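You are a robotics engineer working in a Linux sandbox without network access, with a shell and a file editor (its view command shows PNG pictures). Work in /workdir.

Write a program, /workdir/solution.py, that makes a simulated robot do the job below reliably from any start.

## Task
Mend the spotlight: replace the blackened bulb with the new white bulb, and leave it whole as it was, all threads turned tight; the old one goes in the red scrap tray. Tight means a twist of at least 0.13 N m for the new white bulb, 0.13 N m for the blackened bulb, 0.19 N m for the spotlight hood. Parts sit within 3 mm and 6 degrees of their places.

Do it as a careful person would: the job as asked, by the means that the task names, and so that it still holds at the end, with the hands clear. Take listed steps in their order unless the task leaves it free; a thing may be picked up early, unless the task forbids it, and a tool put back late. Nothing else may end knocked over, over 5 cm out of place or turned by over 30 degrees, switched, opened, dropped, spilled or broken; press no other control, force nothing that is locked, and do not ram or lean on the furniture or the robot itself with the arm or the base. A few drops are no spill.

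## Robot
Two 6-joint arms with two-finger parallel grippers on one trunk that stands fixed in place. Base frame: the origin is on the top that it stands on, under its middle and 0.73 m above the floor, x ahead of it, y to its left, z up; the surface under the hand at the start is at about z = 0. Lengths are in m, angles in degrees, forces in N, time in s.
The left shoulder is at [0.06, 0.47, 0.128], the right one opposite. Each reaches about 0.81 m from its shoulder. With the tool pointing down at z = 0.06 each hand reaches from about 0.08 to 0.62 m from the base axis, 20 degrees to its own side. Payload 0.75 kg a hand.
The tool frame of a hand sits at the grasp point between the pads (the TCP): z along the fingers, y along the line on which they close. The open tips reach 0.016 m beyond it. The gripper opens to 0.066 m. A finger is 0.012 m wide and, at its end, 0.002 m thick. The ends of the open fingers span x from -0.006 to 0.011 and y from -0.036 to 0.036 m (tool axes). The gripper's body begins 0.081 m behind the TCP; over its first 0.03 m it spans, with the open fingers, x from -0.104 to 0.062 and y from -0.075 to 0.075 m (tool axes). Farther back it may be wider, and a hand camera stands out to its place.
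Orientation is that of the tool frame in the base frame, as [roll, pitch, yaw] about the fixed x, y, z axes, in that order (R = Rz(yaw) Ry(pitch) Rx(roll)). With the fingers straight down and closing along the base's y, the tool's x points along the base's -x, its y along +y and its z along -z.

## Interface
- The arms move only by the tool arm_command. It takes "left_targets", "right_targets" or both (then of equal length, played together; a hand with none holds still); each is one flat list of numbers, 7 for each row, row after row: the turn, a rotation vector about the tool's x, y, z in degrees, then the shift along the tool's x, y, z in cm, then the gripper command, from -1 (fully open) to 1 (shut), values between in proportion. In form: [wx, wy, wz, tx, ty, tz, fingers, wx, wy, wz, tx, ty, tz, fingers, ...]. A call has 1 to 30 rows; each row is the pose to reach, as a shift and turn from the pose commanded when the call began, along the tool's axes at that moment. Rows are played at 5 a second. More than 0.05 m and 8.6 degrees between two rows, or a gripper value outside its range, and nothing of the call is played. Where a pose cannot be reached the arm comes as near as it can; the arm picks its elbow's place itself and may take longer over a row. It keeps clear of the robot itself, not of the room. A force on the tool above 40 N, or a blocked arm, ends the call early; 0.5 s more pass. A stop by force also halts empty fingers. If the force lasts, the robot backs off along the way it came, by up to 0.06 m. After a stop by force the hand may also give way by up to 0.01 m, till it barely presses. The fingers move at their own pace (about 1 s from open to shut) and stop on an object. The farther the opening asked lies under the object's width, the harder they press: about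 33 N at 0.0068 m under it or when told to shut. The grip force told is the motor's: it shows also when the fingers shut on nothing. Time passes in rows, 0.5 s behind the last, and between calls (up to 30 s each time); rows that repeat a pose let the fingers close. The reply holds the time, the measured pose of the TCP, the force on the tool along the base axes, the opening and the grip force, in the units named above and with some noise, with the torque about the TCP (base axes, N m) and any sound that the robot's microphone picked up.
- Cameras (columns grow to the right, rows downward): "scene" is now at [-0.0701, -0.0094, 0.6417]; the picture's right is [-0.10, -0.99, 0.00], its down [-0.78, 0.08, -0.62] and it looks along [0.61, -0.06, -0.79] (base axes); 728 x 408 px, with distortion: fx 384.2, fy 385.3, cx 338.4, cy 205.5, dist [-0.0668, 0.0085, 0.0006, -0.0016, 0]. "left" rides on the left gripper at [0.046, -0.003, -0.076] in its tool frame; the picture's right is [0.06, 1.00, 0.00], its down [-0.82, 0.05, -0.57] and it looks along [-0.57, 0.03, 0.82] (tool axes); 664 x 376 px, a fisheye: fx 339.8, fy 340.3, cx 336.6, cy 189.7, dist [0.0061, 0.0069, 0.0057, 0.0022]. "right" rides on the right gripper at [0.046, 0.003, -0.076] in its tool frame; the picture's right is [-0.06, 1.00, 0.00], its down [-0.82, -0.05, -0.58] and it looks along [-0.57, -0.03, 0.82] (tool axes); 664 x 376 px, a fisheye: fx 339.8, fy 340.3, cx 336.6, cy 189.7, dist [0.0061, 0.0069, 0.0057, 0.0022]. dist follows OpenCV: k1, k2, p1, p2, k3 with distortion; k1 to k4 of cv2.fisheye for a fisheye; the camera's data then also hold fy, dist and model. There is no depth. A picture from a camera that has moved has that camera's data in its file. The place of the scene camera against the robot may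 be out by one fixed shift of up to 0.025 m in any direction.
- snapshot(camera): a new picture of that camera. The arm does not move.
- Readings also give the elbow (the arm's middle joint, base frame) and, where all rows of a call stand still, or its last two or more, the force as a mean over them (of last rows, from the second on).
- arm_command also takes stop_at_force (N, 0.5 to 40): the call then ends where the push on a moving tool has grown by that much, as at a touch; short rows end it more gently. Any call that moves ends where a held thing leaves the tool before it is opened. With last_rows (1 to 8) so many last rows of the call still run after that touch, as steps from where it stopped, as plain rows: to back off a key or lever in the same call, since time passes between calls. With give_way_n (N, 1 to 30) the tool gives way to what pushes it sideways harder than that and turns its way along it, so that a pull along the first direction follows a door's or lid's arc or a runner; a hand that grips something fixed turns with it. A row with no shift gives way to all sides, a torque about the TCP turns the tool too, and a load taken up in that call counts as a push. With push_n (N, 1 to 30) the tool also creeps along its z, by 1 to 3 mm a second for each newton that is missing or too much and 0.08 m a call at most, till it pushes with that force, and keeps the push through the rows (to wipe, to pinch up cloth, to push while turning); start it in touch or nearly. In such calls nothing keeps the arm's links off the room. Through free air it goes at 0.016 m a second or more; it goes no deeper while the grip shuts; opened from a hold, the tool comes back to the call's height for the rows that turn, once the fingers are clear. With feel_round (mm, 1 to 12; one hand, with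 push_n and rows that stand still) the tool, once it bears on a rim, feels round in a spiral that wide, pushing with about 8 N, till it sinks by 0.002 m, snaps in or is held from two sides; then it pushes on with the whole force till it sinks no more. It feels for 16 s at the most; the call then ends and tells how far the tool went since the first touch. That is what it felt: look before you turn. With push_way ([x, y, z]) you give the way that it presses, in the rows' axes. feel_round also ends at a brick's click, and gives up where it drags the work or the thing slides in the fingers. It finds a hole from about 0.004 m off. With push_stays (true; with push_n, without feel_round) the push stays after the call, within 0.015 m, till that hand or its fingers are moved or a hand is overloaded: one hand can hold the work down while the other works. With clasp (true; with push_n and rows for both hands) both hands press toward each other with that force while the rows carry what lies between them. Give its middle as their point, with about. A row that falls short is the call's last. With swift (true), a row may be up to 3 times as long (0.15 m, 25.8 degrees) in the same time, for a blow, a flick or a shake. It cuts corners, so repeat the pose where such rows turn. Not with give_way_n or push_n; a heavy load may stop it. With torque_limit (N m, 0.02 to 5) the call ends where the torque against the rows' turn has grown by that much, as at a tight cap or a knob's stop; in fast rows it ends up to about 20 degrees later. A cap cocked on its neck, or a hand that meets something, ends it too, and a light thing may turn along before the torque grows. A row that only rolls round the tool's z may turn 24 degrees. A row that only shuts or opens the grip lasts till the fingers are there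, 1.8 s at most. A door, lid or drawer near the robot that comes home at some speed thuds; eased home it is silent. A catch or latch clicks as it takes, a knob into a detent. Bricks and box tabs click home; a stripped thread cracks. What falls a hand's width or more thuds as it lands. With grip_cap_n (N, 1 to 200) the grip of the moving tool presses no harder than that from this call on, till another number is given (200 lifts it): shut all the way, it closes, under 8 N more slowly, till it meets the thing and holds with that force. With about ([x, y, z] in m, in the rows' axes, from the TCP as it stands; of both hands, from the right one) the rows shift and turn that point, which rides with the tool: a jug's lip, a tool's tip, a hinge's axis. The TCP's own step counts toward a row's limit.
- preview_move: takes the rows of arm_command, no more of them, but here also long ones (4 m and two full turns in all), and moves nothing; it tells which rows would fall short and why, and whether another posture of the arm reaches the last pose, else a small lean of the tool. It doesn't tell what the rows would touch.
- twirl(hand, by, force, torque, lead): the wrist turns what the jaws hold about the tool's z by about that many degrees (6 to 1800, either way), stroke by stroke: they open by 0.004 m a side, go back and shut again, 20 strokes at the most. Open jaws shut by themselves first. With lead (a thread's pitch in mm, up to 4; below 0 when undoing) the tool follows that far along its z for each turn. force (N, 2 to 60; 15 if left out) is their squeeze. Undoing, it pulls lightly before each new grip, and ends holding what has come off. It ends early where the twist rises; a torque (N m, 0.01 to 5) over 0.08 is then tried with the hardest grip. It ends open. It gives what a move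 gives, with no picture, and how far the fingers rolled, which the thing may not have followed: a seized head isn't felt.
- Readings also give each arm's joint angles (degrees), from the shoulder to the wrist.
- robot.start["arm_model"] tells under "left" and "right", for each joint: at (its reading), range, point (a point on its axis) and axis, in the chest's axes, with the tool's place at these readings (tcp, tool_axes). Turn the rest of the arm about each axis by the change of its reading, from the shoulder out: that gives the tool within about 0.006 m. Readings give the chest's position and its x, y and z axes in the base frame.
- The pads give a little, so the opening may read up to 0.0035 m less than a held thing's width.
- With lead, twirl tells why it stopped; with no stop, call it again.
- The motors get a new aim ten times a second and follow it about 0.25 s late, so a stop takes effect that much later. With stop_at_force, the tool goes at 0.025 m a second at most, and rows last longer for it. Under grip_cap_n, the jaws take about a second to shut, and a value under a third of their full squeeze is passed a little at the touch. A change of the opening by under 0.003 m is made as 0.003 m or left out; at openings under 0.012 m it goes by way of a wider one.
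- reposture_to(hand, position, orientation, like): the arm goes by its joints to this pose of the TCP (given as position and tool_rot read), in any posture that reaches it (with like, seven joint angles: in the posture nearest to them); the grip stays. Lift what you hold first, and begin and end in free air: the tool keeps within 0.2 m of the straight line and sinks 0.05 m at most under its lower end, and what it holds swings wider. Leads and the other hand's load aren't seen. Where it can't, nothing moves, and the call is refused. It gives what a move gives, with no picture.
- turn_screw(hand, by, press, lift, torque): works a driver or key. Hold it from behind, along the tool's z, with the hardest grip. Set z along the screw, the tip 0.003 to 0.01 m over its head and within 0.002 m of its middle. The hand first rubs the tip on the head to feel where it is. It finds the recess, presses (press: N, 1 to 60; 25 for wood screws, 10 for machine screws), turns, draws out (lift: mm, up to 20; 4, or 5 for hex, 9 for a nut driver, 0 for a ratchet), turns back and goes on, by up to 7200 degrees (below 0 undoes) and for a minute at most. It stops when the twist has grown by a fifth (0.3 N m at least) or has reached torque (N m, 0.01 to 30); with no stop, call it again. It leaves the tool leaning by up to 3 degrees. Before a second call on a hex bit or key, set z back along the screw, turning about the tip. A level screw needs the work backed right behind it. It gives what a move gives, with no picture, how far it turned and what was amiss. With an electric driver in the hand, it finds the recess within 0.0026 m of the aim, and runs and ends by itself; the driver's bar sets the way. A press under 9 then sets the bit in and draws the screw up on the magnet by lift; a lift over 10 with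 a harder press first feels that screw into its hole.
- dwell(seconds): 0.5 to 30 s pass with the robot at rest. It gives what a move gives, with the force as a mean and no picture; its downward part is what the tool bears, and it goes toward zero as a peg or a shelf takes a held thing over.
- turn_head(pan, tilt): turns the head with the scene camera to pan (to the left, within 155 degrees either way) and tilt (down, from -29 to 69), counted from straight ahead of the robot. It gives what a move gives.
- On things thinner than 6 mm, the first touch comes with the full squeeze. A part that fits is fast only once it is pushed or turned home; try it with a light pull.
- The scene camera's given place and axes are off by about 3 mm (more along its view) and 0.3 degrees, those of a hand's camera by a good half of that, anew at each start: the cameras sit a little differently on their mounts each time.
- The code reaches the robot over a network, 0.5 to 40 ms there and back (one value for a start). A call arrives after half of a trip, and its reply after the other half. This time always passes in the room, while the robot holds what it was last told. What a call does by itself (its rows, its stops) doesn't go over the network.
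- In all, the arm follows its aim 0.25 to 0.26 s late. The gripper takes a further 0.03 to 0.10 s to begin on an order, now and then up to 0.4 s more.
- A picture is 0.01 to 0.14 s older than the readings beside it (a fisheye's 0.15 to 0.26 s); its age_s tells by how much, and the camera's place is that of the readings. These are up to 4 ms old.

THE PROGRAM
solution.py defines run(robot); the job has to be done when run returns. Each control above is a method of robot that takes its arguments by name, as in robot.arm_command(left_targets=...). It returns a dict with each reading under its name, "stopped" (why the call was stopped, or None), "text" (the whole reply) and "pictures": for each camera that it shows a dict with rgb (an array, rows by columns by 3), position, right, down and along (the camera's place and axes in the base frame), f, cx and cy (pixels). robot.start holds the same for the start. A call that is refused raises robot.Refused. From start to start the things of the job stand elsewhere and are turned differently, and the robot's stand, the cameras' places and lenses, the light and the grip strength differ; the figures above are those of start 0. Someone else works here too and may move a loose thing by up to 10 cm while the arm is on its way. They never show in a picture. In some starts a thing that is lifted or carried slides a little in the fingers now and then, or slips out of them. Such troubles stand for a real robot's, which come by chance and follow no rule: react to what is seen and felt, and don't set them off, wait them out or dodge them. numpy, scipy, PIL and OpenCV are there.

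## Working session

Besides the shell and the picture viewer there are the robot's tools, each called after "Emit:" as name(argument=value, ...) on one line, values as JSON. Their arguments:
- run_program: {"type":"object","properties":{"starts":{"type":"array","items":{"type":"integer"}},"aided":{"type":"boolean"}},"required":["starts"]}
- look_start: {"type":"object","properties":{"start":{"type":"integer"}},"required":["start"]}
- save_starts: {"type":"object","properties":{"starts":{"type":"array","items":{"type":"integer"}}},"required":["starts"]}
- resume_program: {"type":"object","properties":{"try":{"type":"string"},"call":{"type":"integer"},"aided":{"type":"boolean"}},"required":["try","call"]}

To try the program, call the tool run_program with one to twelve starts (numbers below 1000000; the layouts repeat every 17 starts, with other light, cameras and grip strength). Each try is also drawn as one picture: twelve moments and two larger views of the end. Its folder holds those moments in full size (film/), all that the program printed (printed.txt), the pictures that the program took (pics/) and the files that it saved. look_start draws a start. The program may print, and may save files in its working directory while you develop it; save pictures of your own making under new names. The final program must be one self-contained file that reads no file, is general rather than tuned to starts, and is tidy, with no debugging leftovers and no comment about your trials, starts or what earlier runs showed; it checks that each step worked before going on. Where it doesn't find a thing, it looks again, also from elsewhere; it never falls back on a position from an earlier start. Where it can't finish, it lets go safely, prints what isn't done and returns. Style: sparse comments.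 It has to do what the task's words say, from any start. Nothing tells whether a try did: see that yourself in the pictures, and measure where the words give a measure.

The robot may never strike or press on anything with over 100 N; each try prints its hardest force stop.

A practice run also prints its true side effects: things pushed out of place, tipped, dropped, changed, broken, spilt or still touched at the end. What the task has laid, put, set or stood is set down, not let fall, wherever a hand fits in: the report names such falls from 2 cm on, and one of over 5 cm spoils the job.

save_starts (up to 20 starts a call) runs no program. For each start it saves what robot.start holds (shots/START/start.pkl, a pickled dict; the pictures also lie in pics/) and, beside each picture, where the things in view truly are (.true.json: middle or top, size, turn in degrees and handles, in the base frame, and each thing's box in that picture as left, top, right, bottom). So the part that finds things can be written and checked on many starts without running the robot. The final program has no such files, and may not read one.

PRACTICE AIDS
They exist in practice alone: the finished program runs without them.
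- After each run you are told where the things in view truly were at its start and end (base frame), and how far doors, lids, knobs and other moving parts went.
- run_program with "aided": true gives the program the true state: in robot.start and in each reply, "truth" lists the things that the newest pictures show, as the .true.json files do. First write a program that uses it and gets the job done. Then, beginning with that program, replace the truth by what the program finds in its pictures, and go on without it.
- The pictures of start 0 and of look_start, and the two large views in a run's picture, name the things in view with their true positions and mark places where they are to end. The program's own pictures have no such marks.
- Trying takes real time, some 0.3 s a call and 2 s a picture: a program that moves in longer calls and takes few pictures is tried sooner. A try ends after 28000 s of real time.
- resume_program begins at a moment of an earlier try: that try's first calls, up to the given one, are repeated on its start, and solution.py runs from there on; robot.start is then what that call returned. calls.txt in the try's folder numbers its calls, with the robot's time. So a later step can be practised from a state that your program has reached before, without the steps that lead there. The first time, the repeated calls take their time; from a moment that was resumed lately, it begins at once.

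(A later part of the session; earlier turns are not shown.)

View /workdir/pics/a.png

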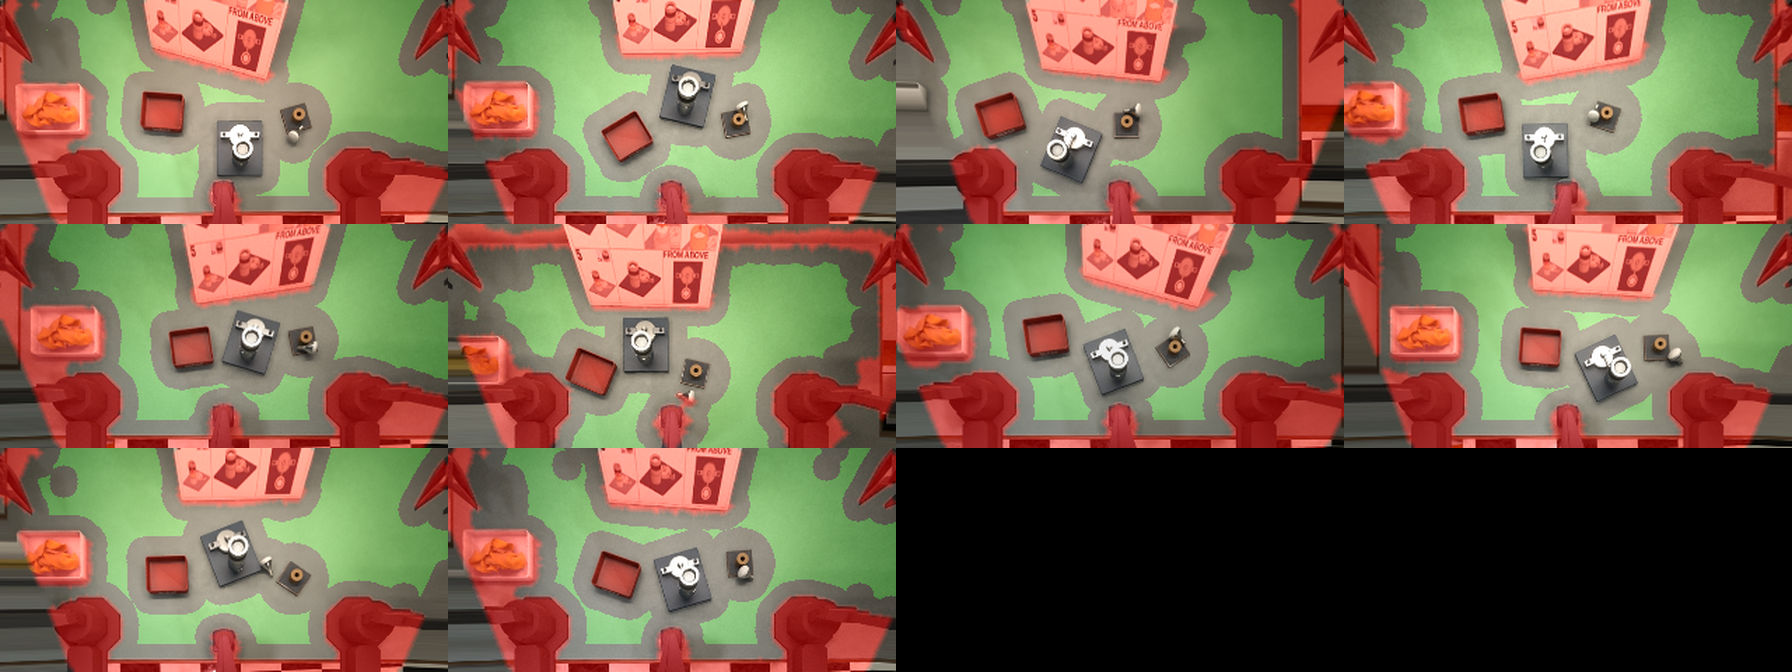

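```bash
cd /workdir && ls -la . src dev && cat src/10_geometry.py src/20_view.py
```

```text
.:
total 48
drwxr-xr-x  8 agent agent  4096 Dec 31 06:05 .
drwxr-xr-x 22 root  root   4096 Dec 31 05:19 ..
drwxr-xr-x  2 agent agent  4096 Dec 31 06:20 dev
drwxr-xr-x  2 agent agent  4096 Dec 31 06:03 pics
drwxr-xr-x 24 agent agent  4096 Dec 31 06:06 runs
drwxr-xr-x 42 agent agent  4096 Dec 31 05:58 shots
-rw-r--r--  1 agent agent 11489 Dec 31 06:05 solution.py
drwxr-xr-x  2 agent agent  4096 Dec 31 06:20 src
drwxr-xr-x  3 agent agent  4096 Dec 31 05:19 start0

dev:
total 160
drwxr-xr-x 2 agent agent  4096 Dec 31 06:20 .
drwxr-xr-x 8 agent agent  4096 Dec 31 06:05 ..
-rw-r--r-- 1 agent agent   403 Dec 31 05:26 a1.py
-rw-r--r-- 1 agent agent  3072 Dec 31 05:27 a2.py
-rw-r--r-- 1 agent agent  1060 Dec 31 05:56 a3.py
-rw-r--r-- 1 agent agent   873 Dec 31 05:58 a4.py
-rw-r--r-- 1 agent agent  1812 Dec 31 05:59 a5.py
-rw-r--r-- 1 agent agent  3506 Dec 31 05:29 arm0.py
-rw-r--r-- 1 agent agent  2016 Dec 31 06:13 b1.py
-rw-r--r-- 1 agent agent  1759 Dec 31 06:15 b2.py
-rw-r--r-- 1 agent agent  2800 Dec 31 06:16 b3.py
-rw-r--r-- 1 agent agent  1554 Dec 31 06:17 b4.py
-rw-r--r-- 1 agent agent   685 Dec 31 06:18 b5.py
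-rw-r--r-- 1 agent agent  1077 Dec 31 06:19 b6.py
-rw-r--r-- 1 agent agent  1425 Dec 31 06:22 b7.py
-rw-r--r-- 1 agent agent  1911 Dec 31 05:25 base.py
-rw-r--r-- 1 agent agent  2173 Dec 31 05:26 cam.py
-rw-r--r-- 1 agent agent  1328 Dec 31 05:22 e1.py
-rw-r--r-- 1 agent agent  1079 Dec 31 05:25 e2.py
-rw-r--r-- 1 agent agent  1682 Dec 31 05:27 e3.py
-rw-r--r-- 1 agent agent   741 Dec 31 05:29 e4.py
-rw-r--r-- 1 agent agent  1679 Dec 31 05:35 e5.py
-rw-r--r-- 1 agent agent  1166 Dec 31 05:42 e6.py
-rw-r--r-- 1 agent agent  1638 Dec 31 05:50 e7.py
-rw-r--r-- 1 agent agent  1250 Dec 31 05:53 e8.py
-rw-r--r-- 1 agent agent  1157 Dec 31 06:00 e9.py
-rw-r--r-- 1 agent agent  1994 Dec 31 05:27 fit0.py
-rw-r--r-- 1 agent agent 25232 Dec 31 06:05 layouts.pkl
-rw-r--r-- 1 agent agent  3927 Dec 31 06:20 lib.py
-rw-r--r-- 1 agent agent   839 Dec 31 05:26 mont.py
-rw-r--r-- 1 agent agent   251 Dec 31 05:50 pp.sh
-rw-r--r-- 1 agent agent   909 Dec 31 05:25 rec.py
-rw-r--r-- 1 agent agent  1770 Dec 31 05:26 tools.py
-rw-r--r-- 1 agent agent  1834 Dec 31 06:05 x1.py

src:
total 48
drwxr-xr-x 2 agent agent  4096 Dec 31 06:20 .
drwxr-xr-x 8 agent agent  4096 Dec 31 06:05 ..
-rw-r--r-- 1 agent agent  4134 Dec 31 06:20 10_geometry.py
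-rw-r--r-- 1 agent agent 11253 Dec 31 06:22 20_view.py
-rw-r--r-- 1 agent agent  2823 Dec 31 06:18 30_shapes.py
-rw-r--r-- 1 agent agent  5335 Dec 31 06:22 35_survey.py
-rw-r--r-- 1 agent agent  5211 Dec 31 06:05 40_arm.py
import copy
from collections import namedtuple

import cv2
import numpy as np
from scipy import ndimage
from scipy.spatial.transform import Rotation

X, Y, Z = np.eye(3)
norm = np.linalg.norm


class Trouble(Exception):
    """A step did not come out as it should."""


def unit(v):
    return v / np.maximum(norm(v, axis=-1, keepdims=True), 1e-12)


def turn(vector):
    return cv2.Rodrigues(np.radians(np.asarray(vector, float)))[0]


def turn_vector(R):
    return Rotation.from_matrix(R).as_rotvec(degrees=True)


def angle(a, b):
    return np.degrees(np.arctan2(norm(np.cross(a, b)), a @ b))


def swing(a, b, part=1.0):
    """The shortest turn from direction a toward direction b."""
    return turn(unit(np.cross(a, b)) * angle(a, b) * part)


def heading(yaw):
    return turn(Z * yaw) @ X


def yaw_of(v):
    return np.degrees(np.arctan2(v[1], v[0]))


def level(p, z=0.0):
    return np.array([p[0], p[1], z])


def pointing_down(yaw):
    """Tool orientation with the fingers down and the camera looking toward yaw."""
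    return turn(Z * yaw) @ np.diag([-1.0, 1.0, -1.0])


class Pose(namedtuple('Pose', 'p R')):
    def __matmul__(self, other):
        return Pose(self.at(other.p), self.R @ other.R)

    def at(self, local):
        return np.asarray(local) @ self.R.T + self.p

    def local(self, points):
        return (np.asarray(points) - self.p) @ self.R

    def inverse(self):
        return Pose(-self.p @ self.R, self.R.T)

    def shifted(self, by):
        return Pose(self.p + by, self.R)

    def turned(self, R, about):
        return Pose(about + R @ (self.p - about), R @ self.R)

    @property
    def axis(self):
        return self.R[:, 2]


class Chain:
    """Kinematics of one arm, in its six moving joints."""

    def __init__(self, model, chest):
        self.moving = [i for i, axis in enumerate(model['axis']) if norm(axis) > 0.5]
        self.at = np.array(model['at'])[self.moving]
        self.range = np.array(model['range'])[self.moving]
        self.point = np.array(model['point'])[self.moving] + chest
        self.axis = unit(np.array(model['axis'])[self.moving])
        self.tcp = np.array(model['tcp']) + chest
        self.tool = Rotation.from_matrix(np.array(model['tool_axes']).T).as_matrix()
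        self.shoulder = self.point[1]
        self.sense = np.sign(self.axis[5] @ self.tool[:, 2])

    def frames(self, q):
        R, shift, points, axes = np.eye(3), np.zeros(3), [], []
        for point, axis, change in zip(self.point, self.axis, q - self.at):
            points.append(R @ point + shift)
            axes.append(R @ axis)
            R = R @ turn(axis * change)
            shift = points[-1] - R @ point
        return R @ self.tcp + shift, R @ self.tool, np.array(points), np.array(axes)

    def pose(self, q):
        return Pose(*self.frames(q)[:2])

    def follow(self, p, R, q):
        """Joint angles for a pose, continued from q; None if out of reach."""
        q = np.array(q, float)
        for _ in range(30):
            here, facing, points, axes = self.frames(q)
            miss = np.r_[p - here, np.radians(turn_vector(R @ facing.T))]
            if np.abs(miss).max() < 1e-5:
                return q
            J = np.hstack([np.cross(axes, here - points), axes]).T
            step = np.degrees(np.linalg.solve(J.T @ J + 1e-6 * np.eye(6), J.T @ miss))
            q += step / max(1, np.abs(step).max() / 25)
        return None

    def solve(self, p, R):
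        """Joint angles for a pose, elbow up and well within the limits; else None."""
        to_wrist = p - 0.2 * R[:, 2] - self.shoulder
        if norm(to_wrist) > 0.595 or norm(to_wrist[:2]) < 0.12:
            return None
        q = np.array([yaw_of(to_wrist) * self.axis[0, 2], 0, 90, 0, 90, 0])
        facing = self.pose(q)[1]
        q[5] = self.sense * turn_vector((swing(facing[:, 2], R[:, 2]) @ facing).T @ R)[2]
        q = self.follow(p, R, q)
        if q is None:
            return None
        q[5] = (q[5] + 180) % 360 - 180
        inside = (q > self.range[:, 0] + 5) & (q < self.range[:, 1] - 5)
        return q if inside.all() and q[4] > 15 else None


class View:
    """One picture with its camera. R holds the picture's right, down and along as columns."""

    def __init__(self, picture):
        self.rgb = np.ascontiguousarray(picture['rgb'])
        self.p = np.array(picture['position'], float)
        self.R = Rotation.from_matrix(np.array([picture['right'], picture['down'], picture['along']]).T).as_matrix()
        self.f = np.array([picture['f'], picture.get('fy', picture['f'])])
        self.c = np.array([picture['cx'], picture['cy']])
        self.dist = np.r_[picture.get('dist', []), np.zeros(5)]
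        self.fisheye = picture.get('model') == 'fisheye'
        self.tone = cv2.GaussianBlur(self.rgb @ np.float32([0.7, 0.3, 0]), (0, 0), 0.8)
        self.gradient = np.dstack(np.gradient(self.tone)[::-1])
        self.clear = np.zeros(self.tone.shape, np.float32)
        self.clear[3:-3, 3:-3] = 1

    def pixels(self, local):
        x, y, z = np.moveaxis(local, -1, 0)
        k = self.dist
        if self.fisheye:
            r = np.maximum(np.hypot(x, y), 1e-12)
            a = np.arctan2(r, z)
            gain = a * np.polyval([k[3], k[2], k[1], k[0], 1], a * a) / r
            u, v = x * gain, y * gain
        else:
            x, y = x / np.maximum(z, 1e-3), y / np.maximum(z, 1e-3)
            s = x * x + y * y
            gain = np.polyval([k[4], k[1], k[0], 1], s)
            u = x * gain + 2 * k[2] * x * y + k[3] * (s + 2 * x * x)
            v = y * gain + 2 * k[3] * x * y + k[2] * (s + 2 * y * y)
        return np.stack([u, v], -1) * self.f + self.c

    def project(self, points):
        return self.pixels((np.asarray(points) - self.p) @ self.R)

    def rays(self, uv):
        uv = np.asarray(uv, float)
        flat = (uv - self.c) / self.f
        for _ in range(10):
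            r = norm(flat, axis=-1, keepdims=True)
            parts = (unit(flat) * np.sin(r), np.cos(r)) if self.fisheye else (flat, np.ones_like(r))
            local = np.concatenate(parts, -1)
            flat = flat + (uv - self.pixels(local)) / self.f
        return unit(local) @ self.R.T

    def on_level(self, uv, z):
        rays = self.rays(uv)
        return self.p + rays * (z - self.p[2]) / rays[..., 2:]

    def blank(self, points, margin=3):
        """Leave out the part of the picture that the hull of these points covers."""
        hull = cv2.convexHull(self.project(points).round().astype(np.int32))
        cv2.fillConvexPoly(self.clear, hull, 0)
        cv2.polylines(self.clear, [hull], True, 0, 2 * margin)

    def edge_offsets(self, uv, normal, sign, reach):
        """How far along each normal the best edge of that sign lies, and how clear it is (0 to 1)."""
        steps = np.arange(-reach - 1, reach + 1.01, 0.25)
        line = uv[:, None] + steps[:, None] * normal[:, None]
        beside = normal[:, None, ::-1] * [1, -1]
        profile = np.mean([sample(self.tone, line + k * beside, cv2.INTER_CUBIC) for k in (-1, 0, 1)], 0)
        slope, steps = signed(profile[:, 4:] - profile[:, :-4], sign[:, None]), steps[3:-3]
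        peaks = slope[:, 1:-1] * ((slope[:, 1:-1] >= slope[:, 2:]) & (slope[:, 1:-1] >= slope[:, :-2]))
        peaks = np.maximum(peaks - 1.5, 0)
        best = (np.sqrt(peaks) * np.exp(-0.5 * (steps / reach) ** 2)).argmax(1)
        strength = peaks[np.arange(len(best)), best]
        facing = (unit(sample(self.gradient, uv + steps[best, None] * normal)) * normal).sum(1)
        return steps[best], strength / np.hypot(strength, 3) * facing ** 4


def sample(image, uv, how=cv2.INTER_LINEAR):
    flat = np.float32(uv).reshape(-1, uv.shape[-2], 2)
    return cv2.remap(image, flat, None, how, borderMode=cv2.BORDER_REPLICATE).reshape(uv.shape[:-1] + image.shape[2:])


def signed(slope, sign):
    return np.where(sign == 0, np.abs(slope), slope * sign)


def edges(points, along, across, sign, side=0):
    """Rows of point, direction of the edge, direction across it, the sign of the step in brightness,
    and the side from which the edge shows. 0 stands for either."""
    flags = np.ones((len(points), 1))
    return np.hstack([*np.broadcast_arrays(points, along, across), flags * np.c_[sign], flags * side])


def circle(count):
    a = np.linspace(0, 2 * np.pi, count, endpoint=False)
    return np.c_[np.cos(a), np.sin(a), 0 * a]


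def ring(radius, z, sign, side=0, count=48, centre=(0, 0), across=None):
    out = circle(count)
    return edges(level(centre, z) + radius * out, np.cross(Z, out), out if across is None else across, sign, side)


def line(a, b, across, sign, count, side=0):
    a, b = np.array(a, float), np.array(b, float)
    return edges(a + np.linspace(0.05, 0.95, count)[:, None] * (b - a), unit(b - a), across, sign, side)


class Shape:
    """A thing's visible edges, and the profile (radius, z) that is turned about its z axis."""

    def __init__(self, profile, marks, outline=None):
        self.profile, self.marks, self.outline = np.array(profile, float), np.vstack(marks), outline
        self.radius, self.height = self.profile.max(0)

    def holds(self, points):
        radius = np.interp(points[..., 2], self.profile[:, 1], self.profile[:, 0], 0, 0)
        return norm(points[..., :2], axis=-1) < radius - 0.0003

    def hides(self, points, eye):
        sight = unit(eye - points)
        nearest = -(points[:, :2] * sight[:, :2]).sum(1) / ((sight[:, :2] ** 2).sum(1) + 1e-12)
        levels = (self.profile[:, 1] - points[:, 2:]) / (sight[:, 2:] + 1e-12)
        far = np.clip(np.c_[nearest, levels - 1e-5, levels + 1e-5], 0.001, norm(eye - points, axis=1)[:, None])
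        behind = self.holds(points[:, None] + sight[:, None] * far[..., None]).any(1)
        return np.where(self.holds(points), sight[:, 2] < 0.5, behind)

    def contour(self, eye):
        """Where the turned surface grazes the line of sight."""
        run = np.diff(self.profile, axis=0)
        slants = np.arctan2(-run[:, 0], run[:, 1])
        rows = []
        for start, step, slant, onward, sign in zip(self.profile, run, slants, np.r_[slants[1:], 1.5], self.outline):
            if sign is not None:
                rows += [(*(start + unit(step) * s), slant, sign) for s in np.arange(0.0005, norm(step), 0.001)]
                rows += [(*(start + step), a, sign) for a in np.arange(slant, onward, 0.06)]
        r, z, slant, sign = np.array(rows).T
        cosine = (r - np.tan(slant) * (eye[2] - z)) / max(norm(eye[:2]), 1e-9)
        r, z, slant, sign, cosine = (np.tile(v[np.abs(cosine) < 1], 2) for v in (r, z, slant, sign, cosine))
        a = np.arctan2(eye[1], eye[0]) + np.arccos(cosine) * np.repeat([1, -1], len(r) // 2)
        points = np.c_[r * np.cos(a), r * np.sin(a), z]
        normals = np.c_[np.cos(slant) * np.cos(a), np.cos(slant) * np.sin(a), np.sin(slant)]
        return edges(points, unit(np.cross(normals, eye - points)), normals, sign)

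    def seen_from(self, eye):
        found = np.vstack([self.marks, self.contour(eye)]) if self.outline else self.marks
        facing = ((eye - found[:, :3]) * found[:, 6:9]).sum(1) * found[:, 10] >= 0
        return found[facing & ~self.hides(found[:, :3], eye)]

    def hull(self):
        return np.vstack([circle(24) * r + Z * z for r, z in self.profile])


def trace(view, shape, pose):
    """A shape's edges in a picture: points in space, pixels, normals in the picture and signs."""
    found = shape.seen_from(pose.local(view.p))
    cells = np.round(view.project(pose.at(found[:, :3])) / 2.5) @ [1, 4096]
    found = found[np.sort(np.unique(cells, return_index=True)[1])]
    points = pose.at(found[:, :3])
    uv = view.project(points)
    along, across = (view.project(points + 1e-4 * found[:, i:i + 3] @ pose.R.T) - uv for i in (3, 6))
    normal = unit(along[:, ::-1] * [1, -1])
    normal[(normal * across).sum(1) < 0] *= -1
    return points, uv, normal, found[:, 9]


def refine(view, shape, guess, slack, reaches=(6, 4, 3, 2, 2)):
    """Lay a shape's edges on the picture's. slack is how far (m, degrees) the guess may be out.

    Gives the pose and how well the edges agree (0 to 1)."""
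    pose, total = guess, np.zeros(6)
    prior = np.diag(np.r_[np.ones(3) * slack[0], np.ones(3) * np.radians(slack[1])] ** -2.0)
    for reach in reaches:
        points, uv, normal, sign = trace(view, shape, pose)
        shown = sample(view.clear, uv) > 0.5
        if shown.sum() < 12:
            return guess, 0.0
        offset, clarity = view.edge_offsets(uv, normal, sign, reach)
        clarity *= shown & (sample(view.clear, uv + offset[:, None] * normal) > 0.5)
        pivot = pose.at(Z * shape.height)
        pull = np.stack([((view.project(points + 1e-5 * e) - uv) * normal).sum(1) for e in (X, Y, Z)], 1) / 1e-5
        J, step = np.hstack([pull, np.cross(points - pivot, pull)]), np.zeros(6)
        for scale in reach * np.array([1, 0.6, 0.4, 0.25, 0.25, 0.25]):
            weighted = J.T * clarity / (scale ** 2 + (offset - J @ step) ** 2) / 8
            step = np.linalg.solve(weighted @ J + prior, weighted @ offset - prior @ total)
        total += step
        pose = pose.turned(turn(np.degrees(step[3:])), pivot).shifted(step[:3])
    return pose, clarity @ np.exp(-0.5 * (offset - J @ step) ** 2) / max(shown.sum(), 0.3 * len(shown))


def polish(view, shape, fit, slack, rounds=3):
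    """Try the fit again from poses around it, to get off a wrong edge."""
    for _ in range(rounds):
        pose, score = fit
        top = pose.at(Z * shape.height)
        seeds = [pose.turned(turn(by * way), top) for by in (6, 13) for way in circle(5) @ pose.R.T]
        seeds += [pose.shifted(k * way) for k in (-1, 1) for way in (0.06 * (top - view.p), 0.003 * pose.axis)]
        fit = max([fit] + [refine(view, shape, seed, slack) for seed in seeds], key=lambda entry: entry[1])
        if fit[1] < score + 0.02:
            break
    return fit


def sweep(view, shape, guesses, span, count=3):
    """Slide each guess over the level within span; gives the places where the edges agree best."""
    scale = view.f[0] / norm(guesses[0].at(Z * shape.height) - view.p)
    blur = float(np.clip(span * scale / 14, 1.2, 5))
    soft = cv2.GaussianBlur(np.log(view.tone + 30), (0, 0), blur)
    slope = np.dstack(np.gradient(soft)[::-1]) * blur * view.clear[..., None]
    slope /= norm(slope, axis=-1, keepdims=True) + 0.06
    ticks = np.arange(-span, span + 1e-9, 1.3 * blur / scale)
    shifts = np.stack(np.meshgrid(ticks, ticks, [0.0]), -1).reshape(-1, 3)
    ranked = []
    for guess in guesses:
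        points, _, normal, sign = (v[::2] for v in trace(view, shape, guess))
        seen = sample(slope, view.project(points + shifts[:, None]))
        stray = np.abs((seen * normal[:, ::-1] * [1, -1]).sum(-1))
        score = (signed((seen * normal).sum(-1), sign) - stray).mean(1)
        peaks = score == ndimage.maximum_filter(score.reshape(len(ticks), -1), 5).ravel()
        ranked += [(score[i], guess.shifted(shifts[i])) for i in np.flatnonzero(peaks)]
    return [pose for _, pose in sorted(ranked, key=lambda entry: -entry[0])[:count]]


def locate(view, shape, guesses, span, slack, reaches=(8, 6, 4, 3, 2, 2), count=4):
    fits = [refine(view, shape, seed, slack, reaches) for seed in sweep(view, shape, guesses, span, count)]
    return max(fits, key=lambda fit: fit[1])
```

```bash
cd /workdir && cat src/30_shapes.py src/35_survey.py src/40_arm.py
```

```text
def finger_edges(side):
    def at(x, y, z):
        return x, side * (0.033 + y), z
    return np.vstack([line(at(0.0079, 0.0023, 0.0176), at(0.0145, 0.0163, -0.015), X, 1, 16),
                      line(at(0.007, 0, 0.0157), at(-0.0003, 0, 0.0157), Z, 1, 12),
                      line(at(-0.0013, 0, 0.0157), at(-0.0065, 0, -0.015), -X, 1, 16)])


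def finger_hull(side, opening):
    tip = np.array([[0.0085, 0, 0.016], [0.0085, 0.003, 0.016], [-0.0013, 0, 0.016], [-0.0013, 0.003, 0.016]])
    root = np.array([[0.026, 0, -0.07], [0.026, 0.04, -0.07], [-0.017, 0, -0.07], [-0.017, 0.04, -0.07]])
    points = np.linspace(tip, root, 12).reshape(-1, 3)
    return (points + Y * opening / 2) * [1, side, 1]


def rectangle(x0, x1, half, z, sign, side):
    corners = np.array([[x0, -half, z], [x1, -half, z], [x1, half, z], [x0, half, z], [x0, -half, z]])
    return np.vstack([line(a, b, np.cross(unit(b - a), Z) - 0.2 * Z, sign, 40, side)
                      for a, b in zip(corners, corners[1:])])


def hood_rings(z):
    return [ring(0.029, z + 0.051, 0), ring(0.02035, z + 0.051, 0), ring(0.0183, z + 0.0491, 0, -1),
            ring(0.029, z + 0.0403, 1, across=Z), ring(0.029, z + 0.0195, -1, across=Z)]


def lens_rings(z):
    return [ring(0.0165, z + 0.039, -1, 1), ring(0.0165, z + 0.0352, -1, -1)]


def bulb_shape(sign):
    """A bulb whose cap is brighter (1) or darker (-1) than what is around it."""
    profile = [(0.003, 0.002), (0.0066, 0.0044), (0.0066, 0.019), (0.0068, 0.022), (0.0091, 0.0297), (0.0195, 0.0447),
               (0.0195, 0.0496), (0.0195, 0.0576), (0.0122, 0.0622), (0, 0.064)]
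    marks = [ring(0.0195, 0.0496, sign, count=120, across=Z), ring(0.0195, 0.0574, 0, count=40, across=Z)]
    return Shape(profile, marks, [None, 0, None, 0, 0, 0, -sign, -sign, -sign])


NECK_TOP = 0.068
HOOD_SEAT, HOOD_PITCH = 0.060, 0.0015
BULB_SEAT, BULB_PITCH = 0.026, 0.00282
TURNS = 3

FINGERS = Shape([(0, 0), (0, 0.01)], [finger_edges(1), finger_edges(-1)])
PLATE = [rectangle(-0.0502, 0.14, 0.08, 0.009, 1, -1), rectangle(-0.0502, 0.14, 0.08, 0.009, -1, 1),
         ring(0.0363, 0.0237, 0, count=40, centre=(0.082, 0))]
WHOLE_LAMP = Shape([(0.029, 0.01), (0.029, 0.111)], PLATE + hood_rings(HOOD_SEAT) + lens_rings(NECK_TOP))
OPEN_LAMP = Shape([(0.029, 0.01), (0.029, 0.057), (0.025, 0.058), (0.025, NECK_TOP)],
                  PLATE + [ring(0.0291, 0.0572, 0), ring(0.0251, 0.0675, 0), ring(0.0215, 0.0678, 0)])
HOOD = Shape([(0.029, 0), (0.029, 0.051)], hood_rings(0))
LENS = Shape([(0.0245, 0), (0.0245, 0.039)],
             lens_rings(0) + [ring(0.0245, 0.039, 1, -1), ring(0.0245, 0.039, -1, 1), ring(0.0165, 0.039, 1, -1)])
NEW_BULB, OLD_BULB = bulb_shape(1), bulb_shape(-1)
HOLDER = Shape([(0.02, 0.008), (0.02, 0.03)], [ring(0.02, 0.03, -1), ring(0.0075, 0.03, 1, count=16)])


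def lying(head, yaw):
    """A bulb on its side, with the middle of its cap at head."""
    R = turn(Z * yaw) @ turn(Y * 73)
    return Pose(head - 0.055 * R[:, 2], R)


def standing(p, yaw=0.0):
    return Pose(np.array(p, float), turn(Z * yaw))


def block(x0, x1, half, height):
    return np.array([(x, y, z) for x in (x0, x1) for y in (-half, half) for z in (0, height)])


PLATE_BLOCK = block(-0.05, 0.14, 0.08, 0.009)
FOOT_BLOCK = block(0.045, 0.12, 0.064, 0.04)
TRAY_BLOCK = block(-0.07, 0.07, 0.06, 0.03)
CELL = 0.005
GRID = np.stack(np.meshgrid(np.arange(-0.1, 0.7, CELL), np.arange(-0.8, 0.8, CELL), 0.0, indexing='ij'), -1)[:, :, 0]


def in_grid(values, points):
    index = np.clip(np.round((points[..., :2] - GRID[0, 0, :2]) / CELL), 0, np.array(values.shape) - 1).astype(int)
    return values[index[..., 0], index[..., 1]]


def blobs(mask, least, most):
    count, labels, stats, _ = cv2.connectedComponentsWithStats(mask.astype(np.uint8))
    return [np.argwhere(labels == i)[:, ::-1] for i in range(1, count) if least <= stats[i, cv2.CC_STAT_AREA] <= most]


def best_of(fits, least):
    pose, score = max(fits, key=lambda fit: fit[1], default=(None, 0))
    log('best_of', sorted(np.round([f[1] for f in fits], 2))[::-1][:3])  # DEV
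    return pose if score > least else None


class Survey:
    """The table as the head camera shows it."""

    def __init__(self, view):
        self.view = view
        colour = np.log(cv2.GaussianBlur(np.float32(view.rgb), (0, 0), 1.5) + 4)
        middle = GRID[(np.abs(GRID[..., 0] - 0.25) < 0.17) & (np.abs(GRID[..., 1]) < 0.35)]
        colour -= np.median(sample(colour, view.project(middle)), 0)
        self.light = colour.mean(2)
        self.red, self.blue = colour[..., 0] - colour[..., 1], colour[..., 2] - colour[..., 1]
        self.grey = (np.abs(self.red) < 0.12) & (np.abs(self.blue) < 0.12)
        plain = ndimage.binary_opening(self.grey & (self.light > -0.8) & (np.hypot(*np.gradient(self.light)) < 0.018),
                                       iterations=3)
        labels = ndimage.label(plain)[0]
        self.bare = plain & (np.bincount(labels.ravel()) > 5000)[labels]

    def places(self, mask, least, most, z):
        found = [self.view.on_level(blob.mean(0), z) for blob in blobs(mask & (self.view.clear > 0), least, most)]
        return [p for p in found if -0.03 < p[0] < 0.58 and abs(p[1]) < 0.7]

    def lamp(self, shape):
        bluish = np.float32((self.blue - self.red > 0.08) & (self.light > -1.1))
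        share = cv2.GaussianBlur(sample(bluish * self.view.clear, self.view.project(GRID)), (0, 0), 0.045 / CELL)
        peaks = (share == ndimage.maximum_filter(share, 9)) & (share > 0.1)
        fits = []
        for middle in GRID[peaks][np.argsort(-share[peaks])[:3]]:
            guesses = [standing(middle - 0.045 * heading(yaw), yaw) for yaw in range(0, 360, 10)]
            fits.append(locate(self.view, shape, guesses, 0.08, (0.03, 3)))
        return best_of(fits, 0.5)

    def tray_pixels(self):
        return max(blobs((self.red > 0.5) & (self.blue > -0.25), 300, np.inf), key=len, default=np.zeros((0, 2)))

    def tray(self):
        pixels = self.tray_pixels()
        if len(pixels) == 0:
            return None
        middle, sides, yaw = cv2.minAreaRect(np.float32(self.view.on_level(pixels, 0.015)[:, :2]))
        log('tray', np.round(sides, 3))  # DEV
        return standing(level(middle), yaw + 90 * (sides[1] > sides[0])) if min(sides) > 0.1 else None

    def holder(self):
        tops = self.places((self.red > 0.15) & (self.blue < -0.25), 80, 1500, 0.03)
        return best_of([locate(self.view, HOLDER, [standing(level(p))], 0.01, (0.003, 1), (3, 2, 2)) for p in tops], 0.6)

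    def thing(self, shape):
        """Look for a loose part wherever the picture has not been blanked."""
        view = self.view
        busy = ndimage.binary_opening(~self.bare & (view.clear > 0), iterations=4)
        places = self.places(busy, 150, 5000, 0.02)
        if shape is NEW_BULB:
            weight = cv2.GaussianBlur(np.float32(self.bare), (0, 0), 30) + 1e-6
            table = cv2.GaussianBlur(self.light * self.bare, (0, 0), 30) / weight
            places = self.places(ndimage.binary_opening(self.grey & (self.light > table + 0.1)), 30, 900, 0.025)
        fits = []
        for p in places:
            if shape.outline:
                guesses = [lying(level(p, 0.025), yaw) for yaw in range(0, 360, 15)] + [standing(level(p, 0.008))]
                fit = locate(view, shape, guesses, 0.015 if shape is NEW_BULB else 0.04, (0.002, 8), (3, 2, 2), 6)
            else:
                fit = locate(view, shape, [standing(level(p))], 0.03, (0.002, 1), (3, 2, 2))
            fits.append(fit)
        return best_of(fits, 0.5)

    def heights(self):
        """How high the things may stand that are neither bare table nor blanked as known."""
        unknown = sample(np.float32(~self.bare) * self.view.clear, self.view.project(GRID)) > 0.5
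        return 3 * CELL * ndimage.distance_transform_edt(ndimage.binary_opening(unknown, iterations=3))

    def room(self):
        """The distance from each place on the table to the nearest thing."""
        bare = sample(np.float32(self.bare) * self.view.clear, self.view.project(GRID)) > 0.5
        return CELL * ndimage.distance_transform_edt(bare)


class Arm:
    """One arm. p and R are its readings, corrected by what its camera has shown."""

    FRICTION = np.array([0.12, 0.55, 0.25, 0.1, 0.1, 0.1])
    OPEN = 0.066

    def __init__(self, robot, side):
        self.robot, self.side = robot, side
        self.chain = Chain(robot.start['arm_model'][side], np.array(robot.start['chest position']))
        self.shift, self.skew = np.zeros(3), np.eye(3)
        self.read(robot.start)
        self.aim, self.lead = self.q.copy(), np.zeros(6)
        self.opening = self.OPEN

    def read(self, reply):
        def value(name):
            return np.array(reply[f'{self.side}_{name}'], float)
        self.read_p = value('position')
        self.read_R = Rotation.from_euler('xyz', value('tool_rot'), degrees=True).as_matrix()
        rough = value('joint angles')[self.chain.moving]
        fine = self.chain.follow(self.read_p, self.read_R, rough)
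        self.q = rough if fine is None else fine
        self.force, self.torque = value('wrist_force'), value('wrist_torque')
        self.width = float(value('gripper_width'))

    @property
    def p(self):
        return self.read_p + self.shift

    @property
    def R(self):
        return self.skew @ self.read_R

    def solve(self, p, R):
        return self.chain.solve(p - self.shift, self.skew.T @ R)

    def send(self, rows, aim, **options):
        grip = float(np.clip(1 - 2 * self.opening / self.OPEN, -1, 1))
        targets = [float(x) for row in rows for x in (*row, grip)]
        reply = self.robot.arm_command(**{self.side + '_targets': targets}, **options)
        self.read(reply)
        self.stopped = reply['stopped'] or ('out of reach' if 'out of reach' in reply['text'] else None)
        self.aim = self.q.copy() if self.stopped else aim
        return not self.stopped

    def play(self, aims, **options):
        for first in range(0, len(aims), 20):
            batch = aims[first:first + 20]
            p0, R0 = self.chain.pose(self.aim)
            rows = [np.r_[turn_vector(R0.T @ R), 100 * R0.T @ (p - p0)] for p, R in map(self.chain.pose, batch)]
            if not self.send(rows, batch[-1], **options):
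                return False
        return True

    def path(self, goal, stride):
        """Joint angles along the straight way to goal, the wrist rolling evenly."""
        (p0, R0), (p1, R1) = self.chain.pose(self.q), self.chain.pose(goal)
        count = int(max(norm(p1 - p0) / stride, angle(R0[:, 2], R1[:, 2]) / 5)) + 1
        while True:
            q, way = self.q, [self.q]
            for part in np.linspace(0, 1, count + 1)[1:]:
                q = self.chain.follow(p0 + (p1 - p0) * part, swing(R0[:, 2], R1[:, 2], part) @ R0, q)
                if q is None:
                    raise Trouble(f'the {self.side} arm has no straight way to its goal')
                way.append(np.r_[q[:5], self.q[5] + (goal[5] - self.q[5]) * part])
            facings = [self.chain.pose(q)[1] for q in way]
            widest = max(norm(turn_vector(a.T @ b)) for a, b in zip(facings, facings[1:]))
            if widest < 6.5:
                return way
            count = int(count * widest / 6.2) + 1

    def move(self, p, R=None, stride=0.03, **options):
        """One straight move; the aim leads each joint by its friction."""
        goal = self.solve(p, self.R if R is None else R)
        if goal is None:
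            raise Trouble(f'the {self.side} arm does not reach {np.round(p, 3)}')
        way, sag, aims = self.path(goal, stride), self.aim - self.lead - self.q, []
        for before, q in zip(way, way[1:]):
            self.lead = np.clip(self.lead + 12 * self.FRICTION * (q - before), -self.FRICTION, self.FRICTION)
            aims.append(q + sag + self.lead)
        return self.play(aims, **options)

    def settle(self, p, R, within=0.001, tries=8, stride=0.03):
        for i in range(tries):
            if not self.move(p, R, stride):
                raise Trouble(f'the {self.side} arm was stopped: {self.stopped}')
            if norm((self.p - p) * [1, 1, 0.6]) < within and norm(turn_vector(self.R.T @ R)) < 700 * within:
                break
        print('settle', i + 1, (1000 * (self.p - p)).round(1), turn_vector(self.R @ R.T).round(1), self.force)  # DEV

    def anchor(self):
        """Make the commanded pose a known one."""
        p, R = self.chain.pose(self.aim)
        orientation = Rotation.from_matrix(R).as_euler('xyz', degrees=True)
        like = np.zeros(7)
        like[self.chain.moving] = self.aim
        self.read(self.robot.reposture_to(hand=self.side, position=p.tolist(), orientation=orientation.tolist(),
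                                          like=like.tolist()))

    def jaws(self, opening, **options):
        self.opening = opening
        return self.send([np.zeros(6)], self.aim, **options)

    def roll(self, by, advance=0.0, pace=20.0, **options):
        count = int(abs(by) / pace) + 1
        rows = [np.array([0, 0, by, 0, 0, 100 * advance]) * (i + 1) / count for i in range(count)]
        aim = self.aim + np.eye(6)[5] * by * self.chain.sense
        p, R = self.chain.pose(aim)
        return self.send(rows, self.chain.follow(p + advance * R[:, 2], R, aim), **options)
```

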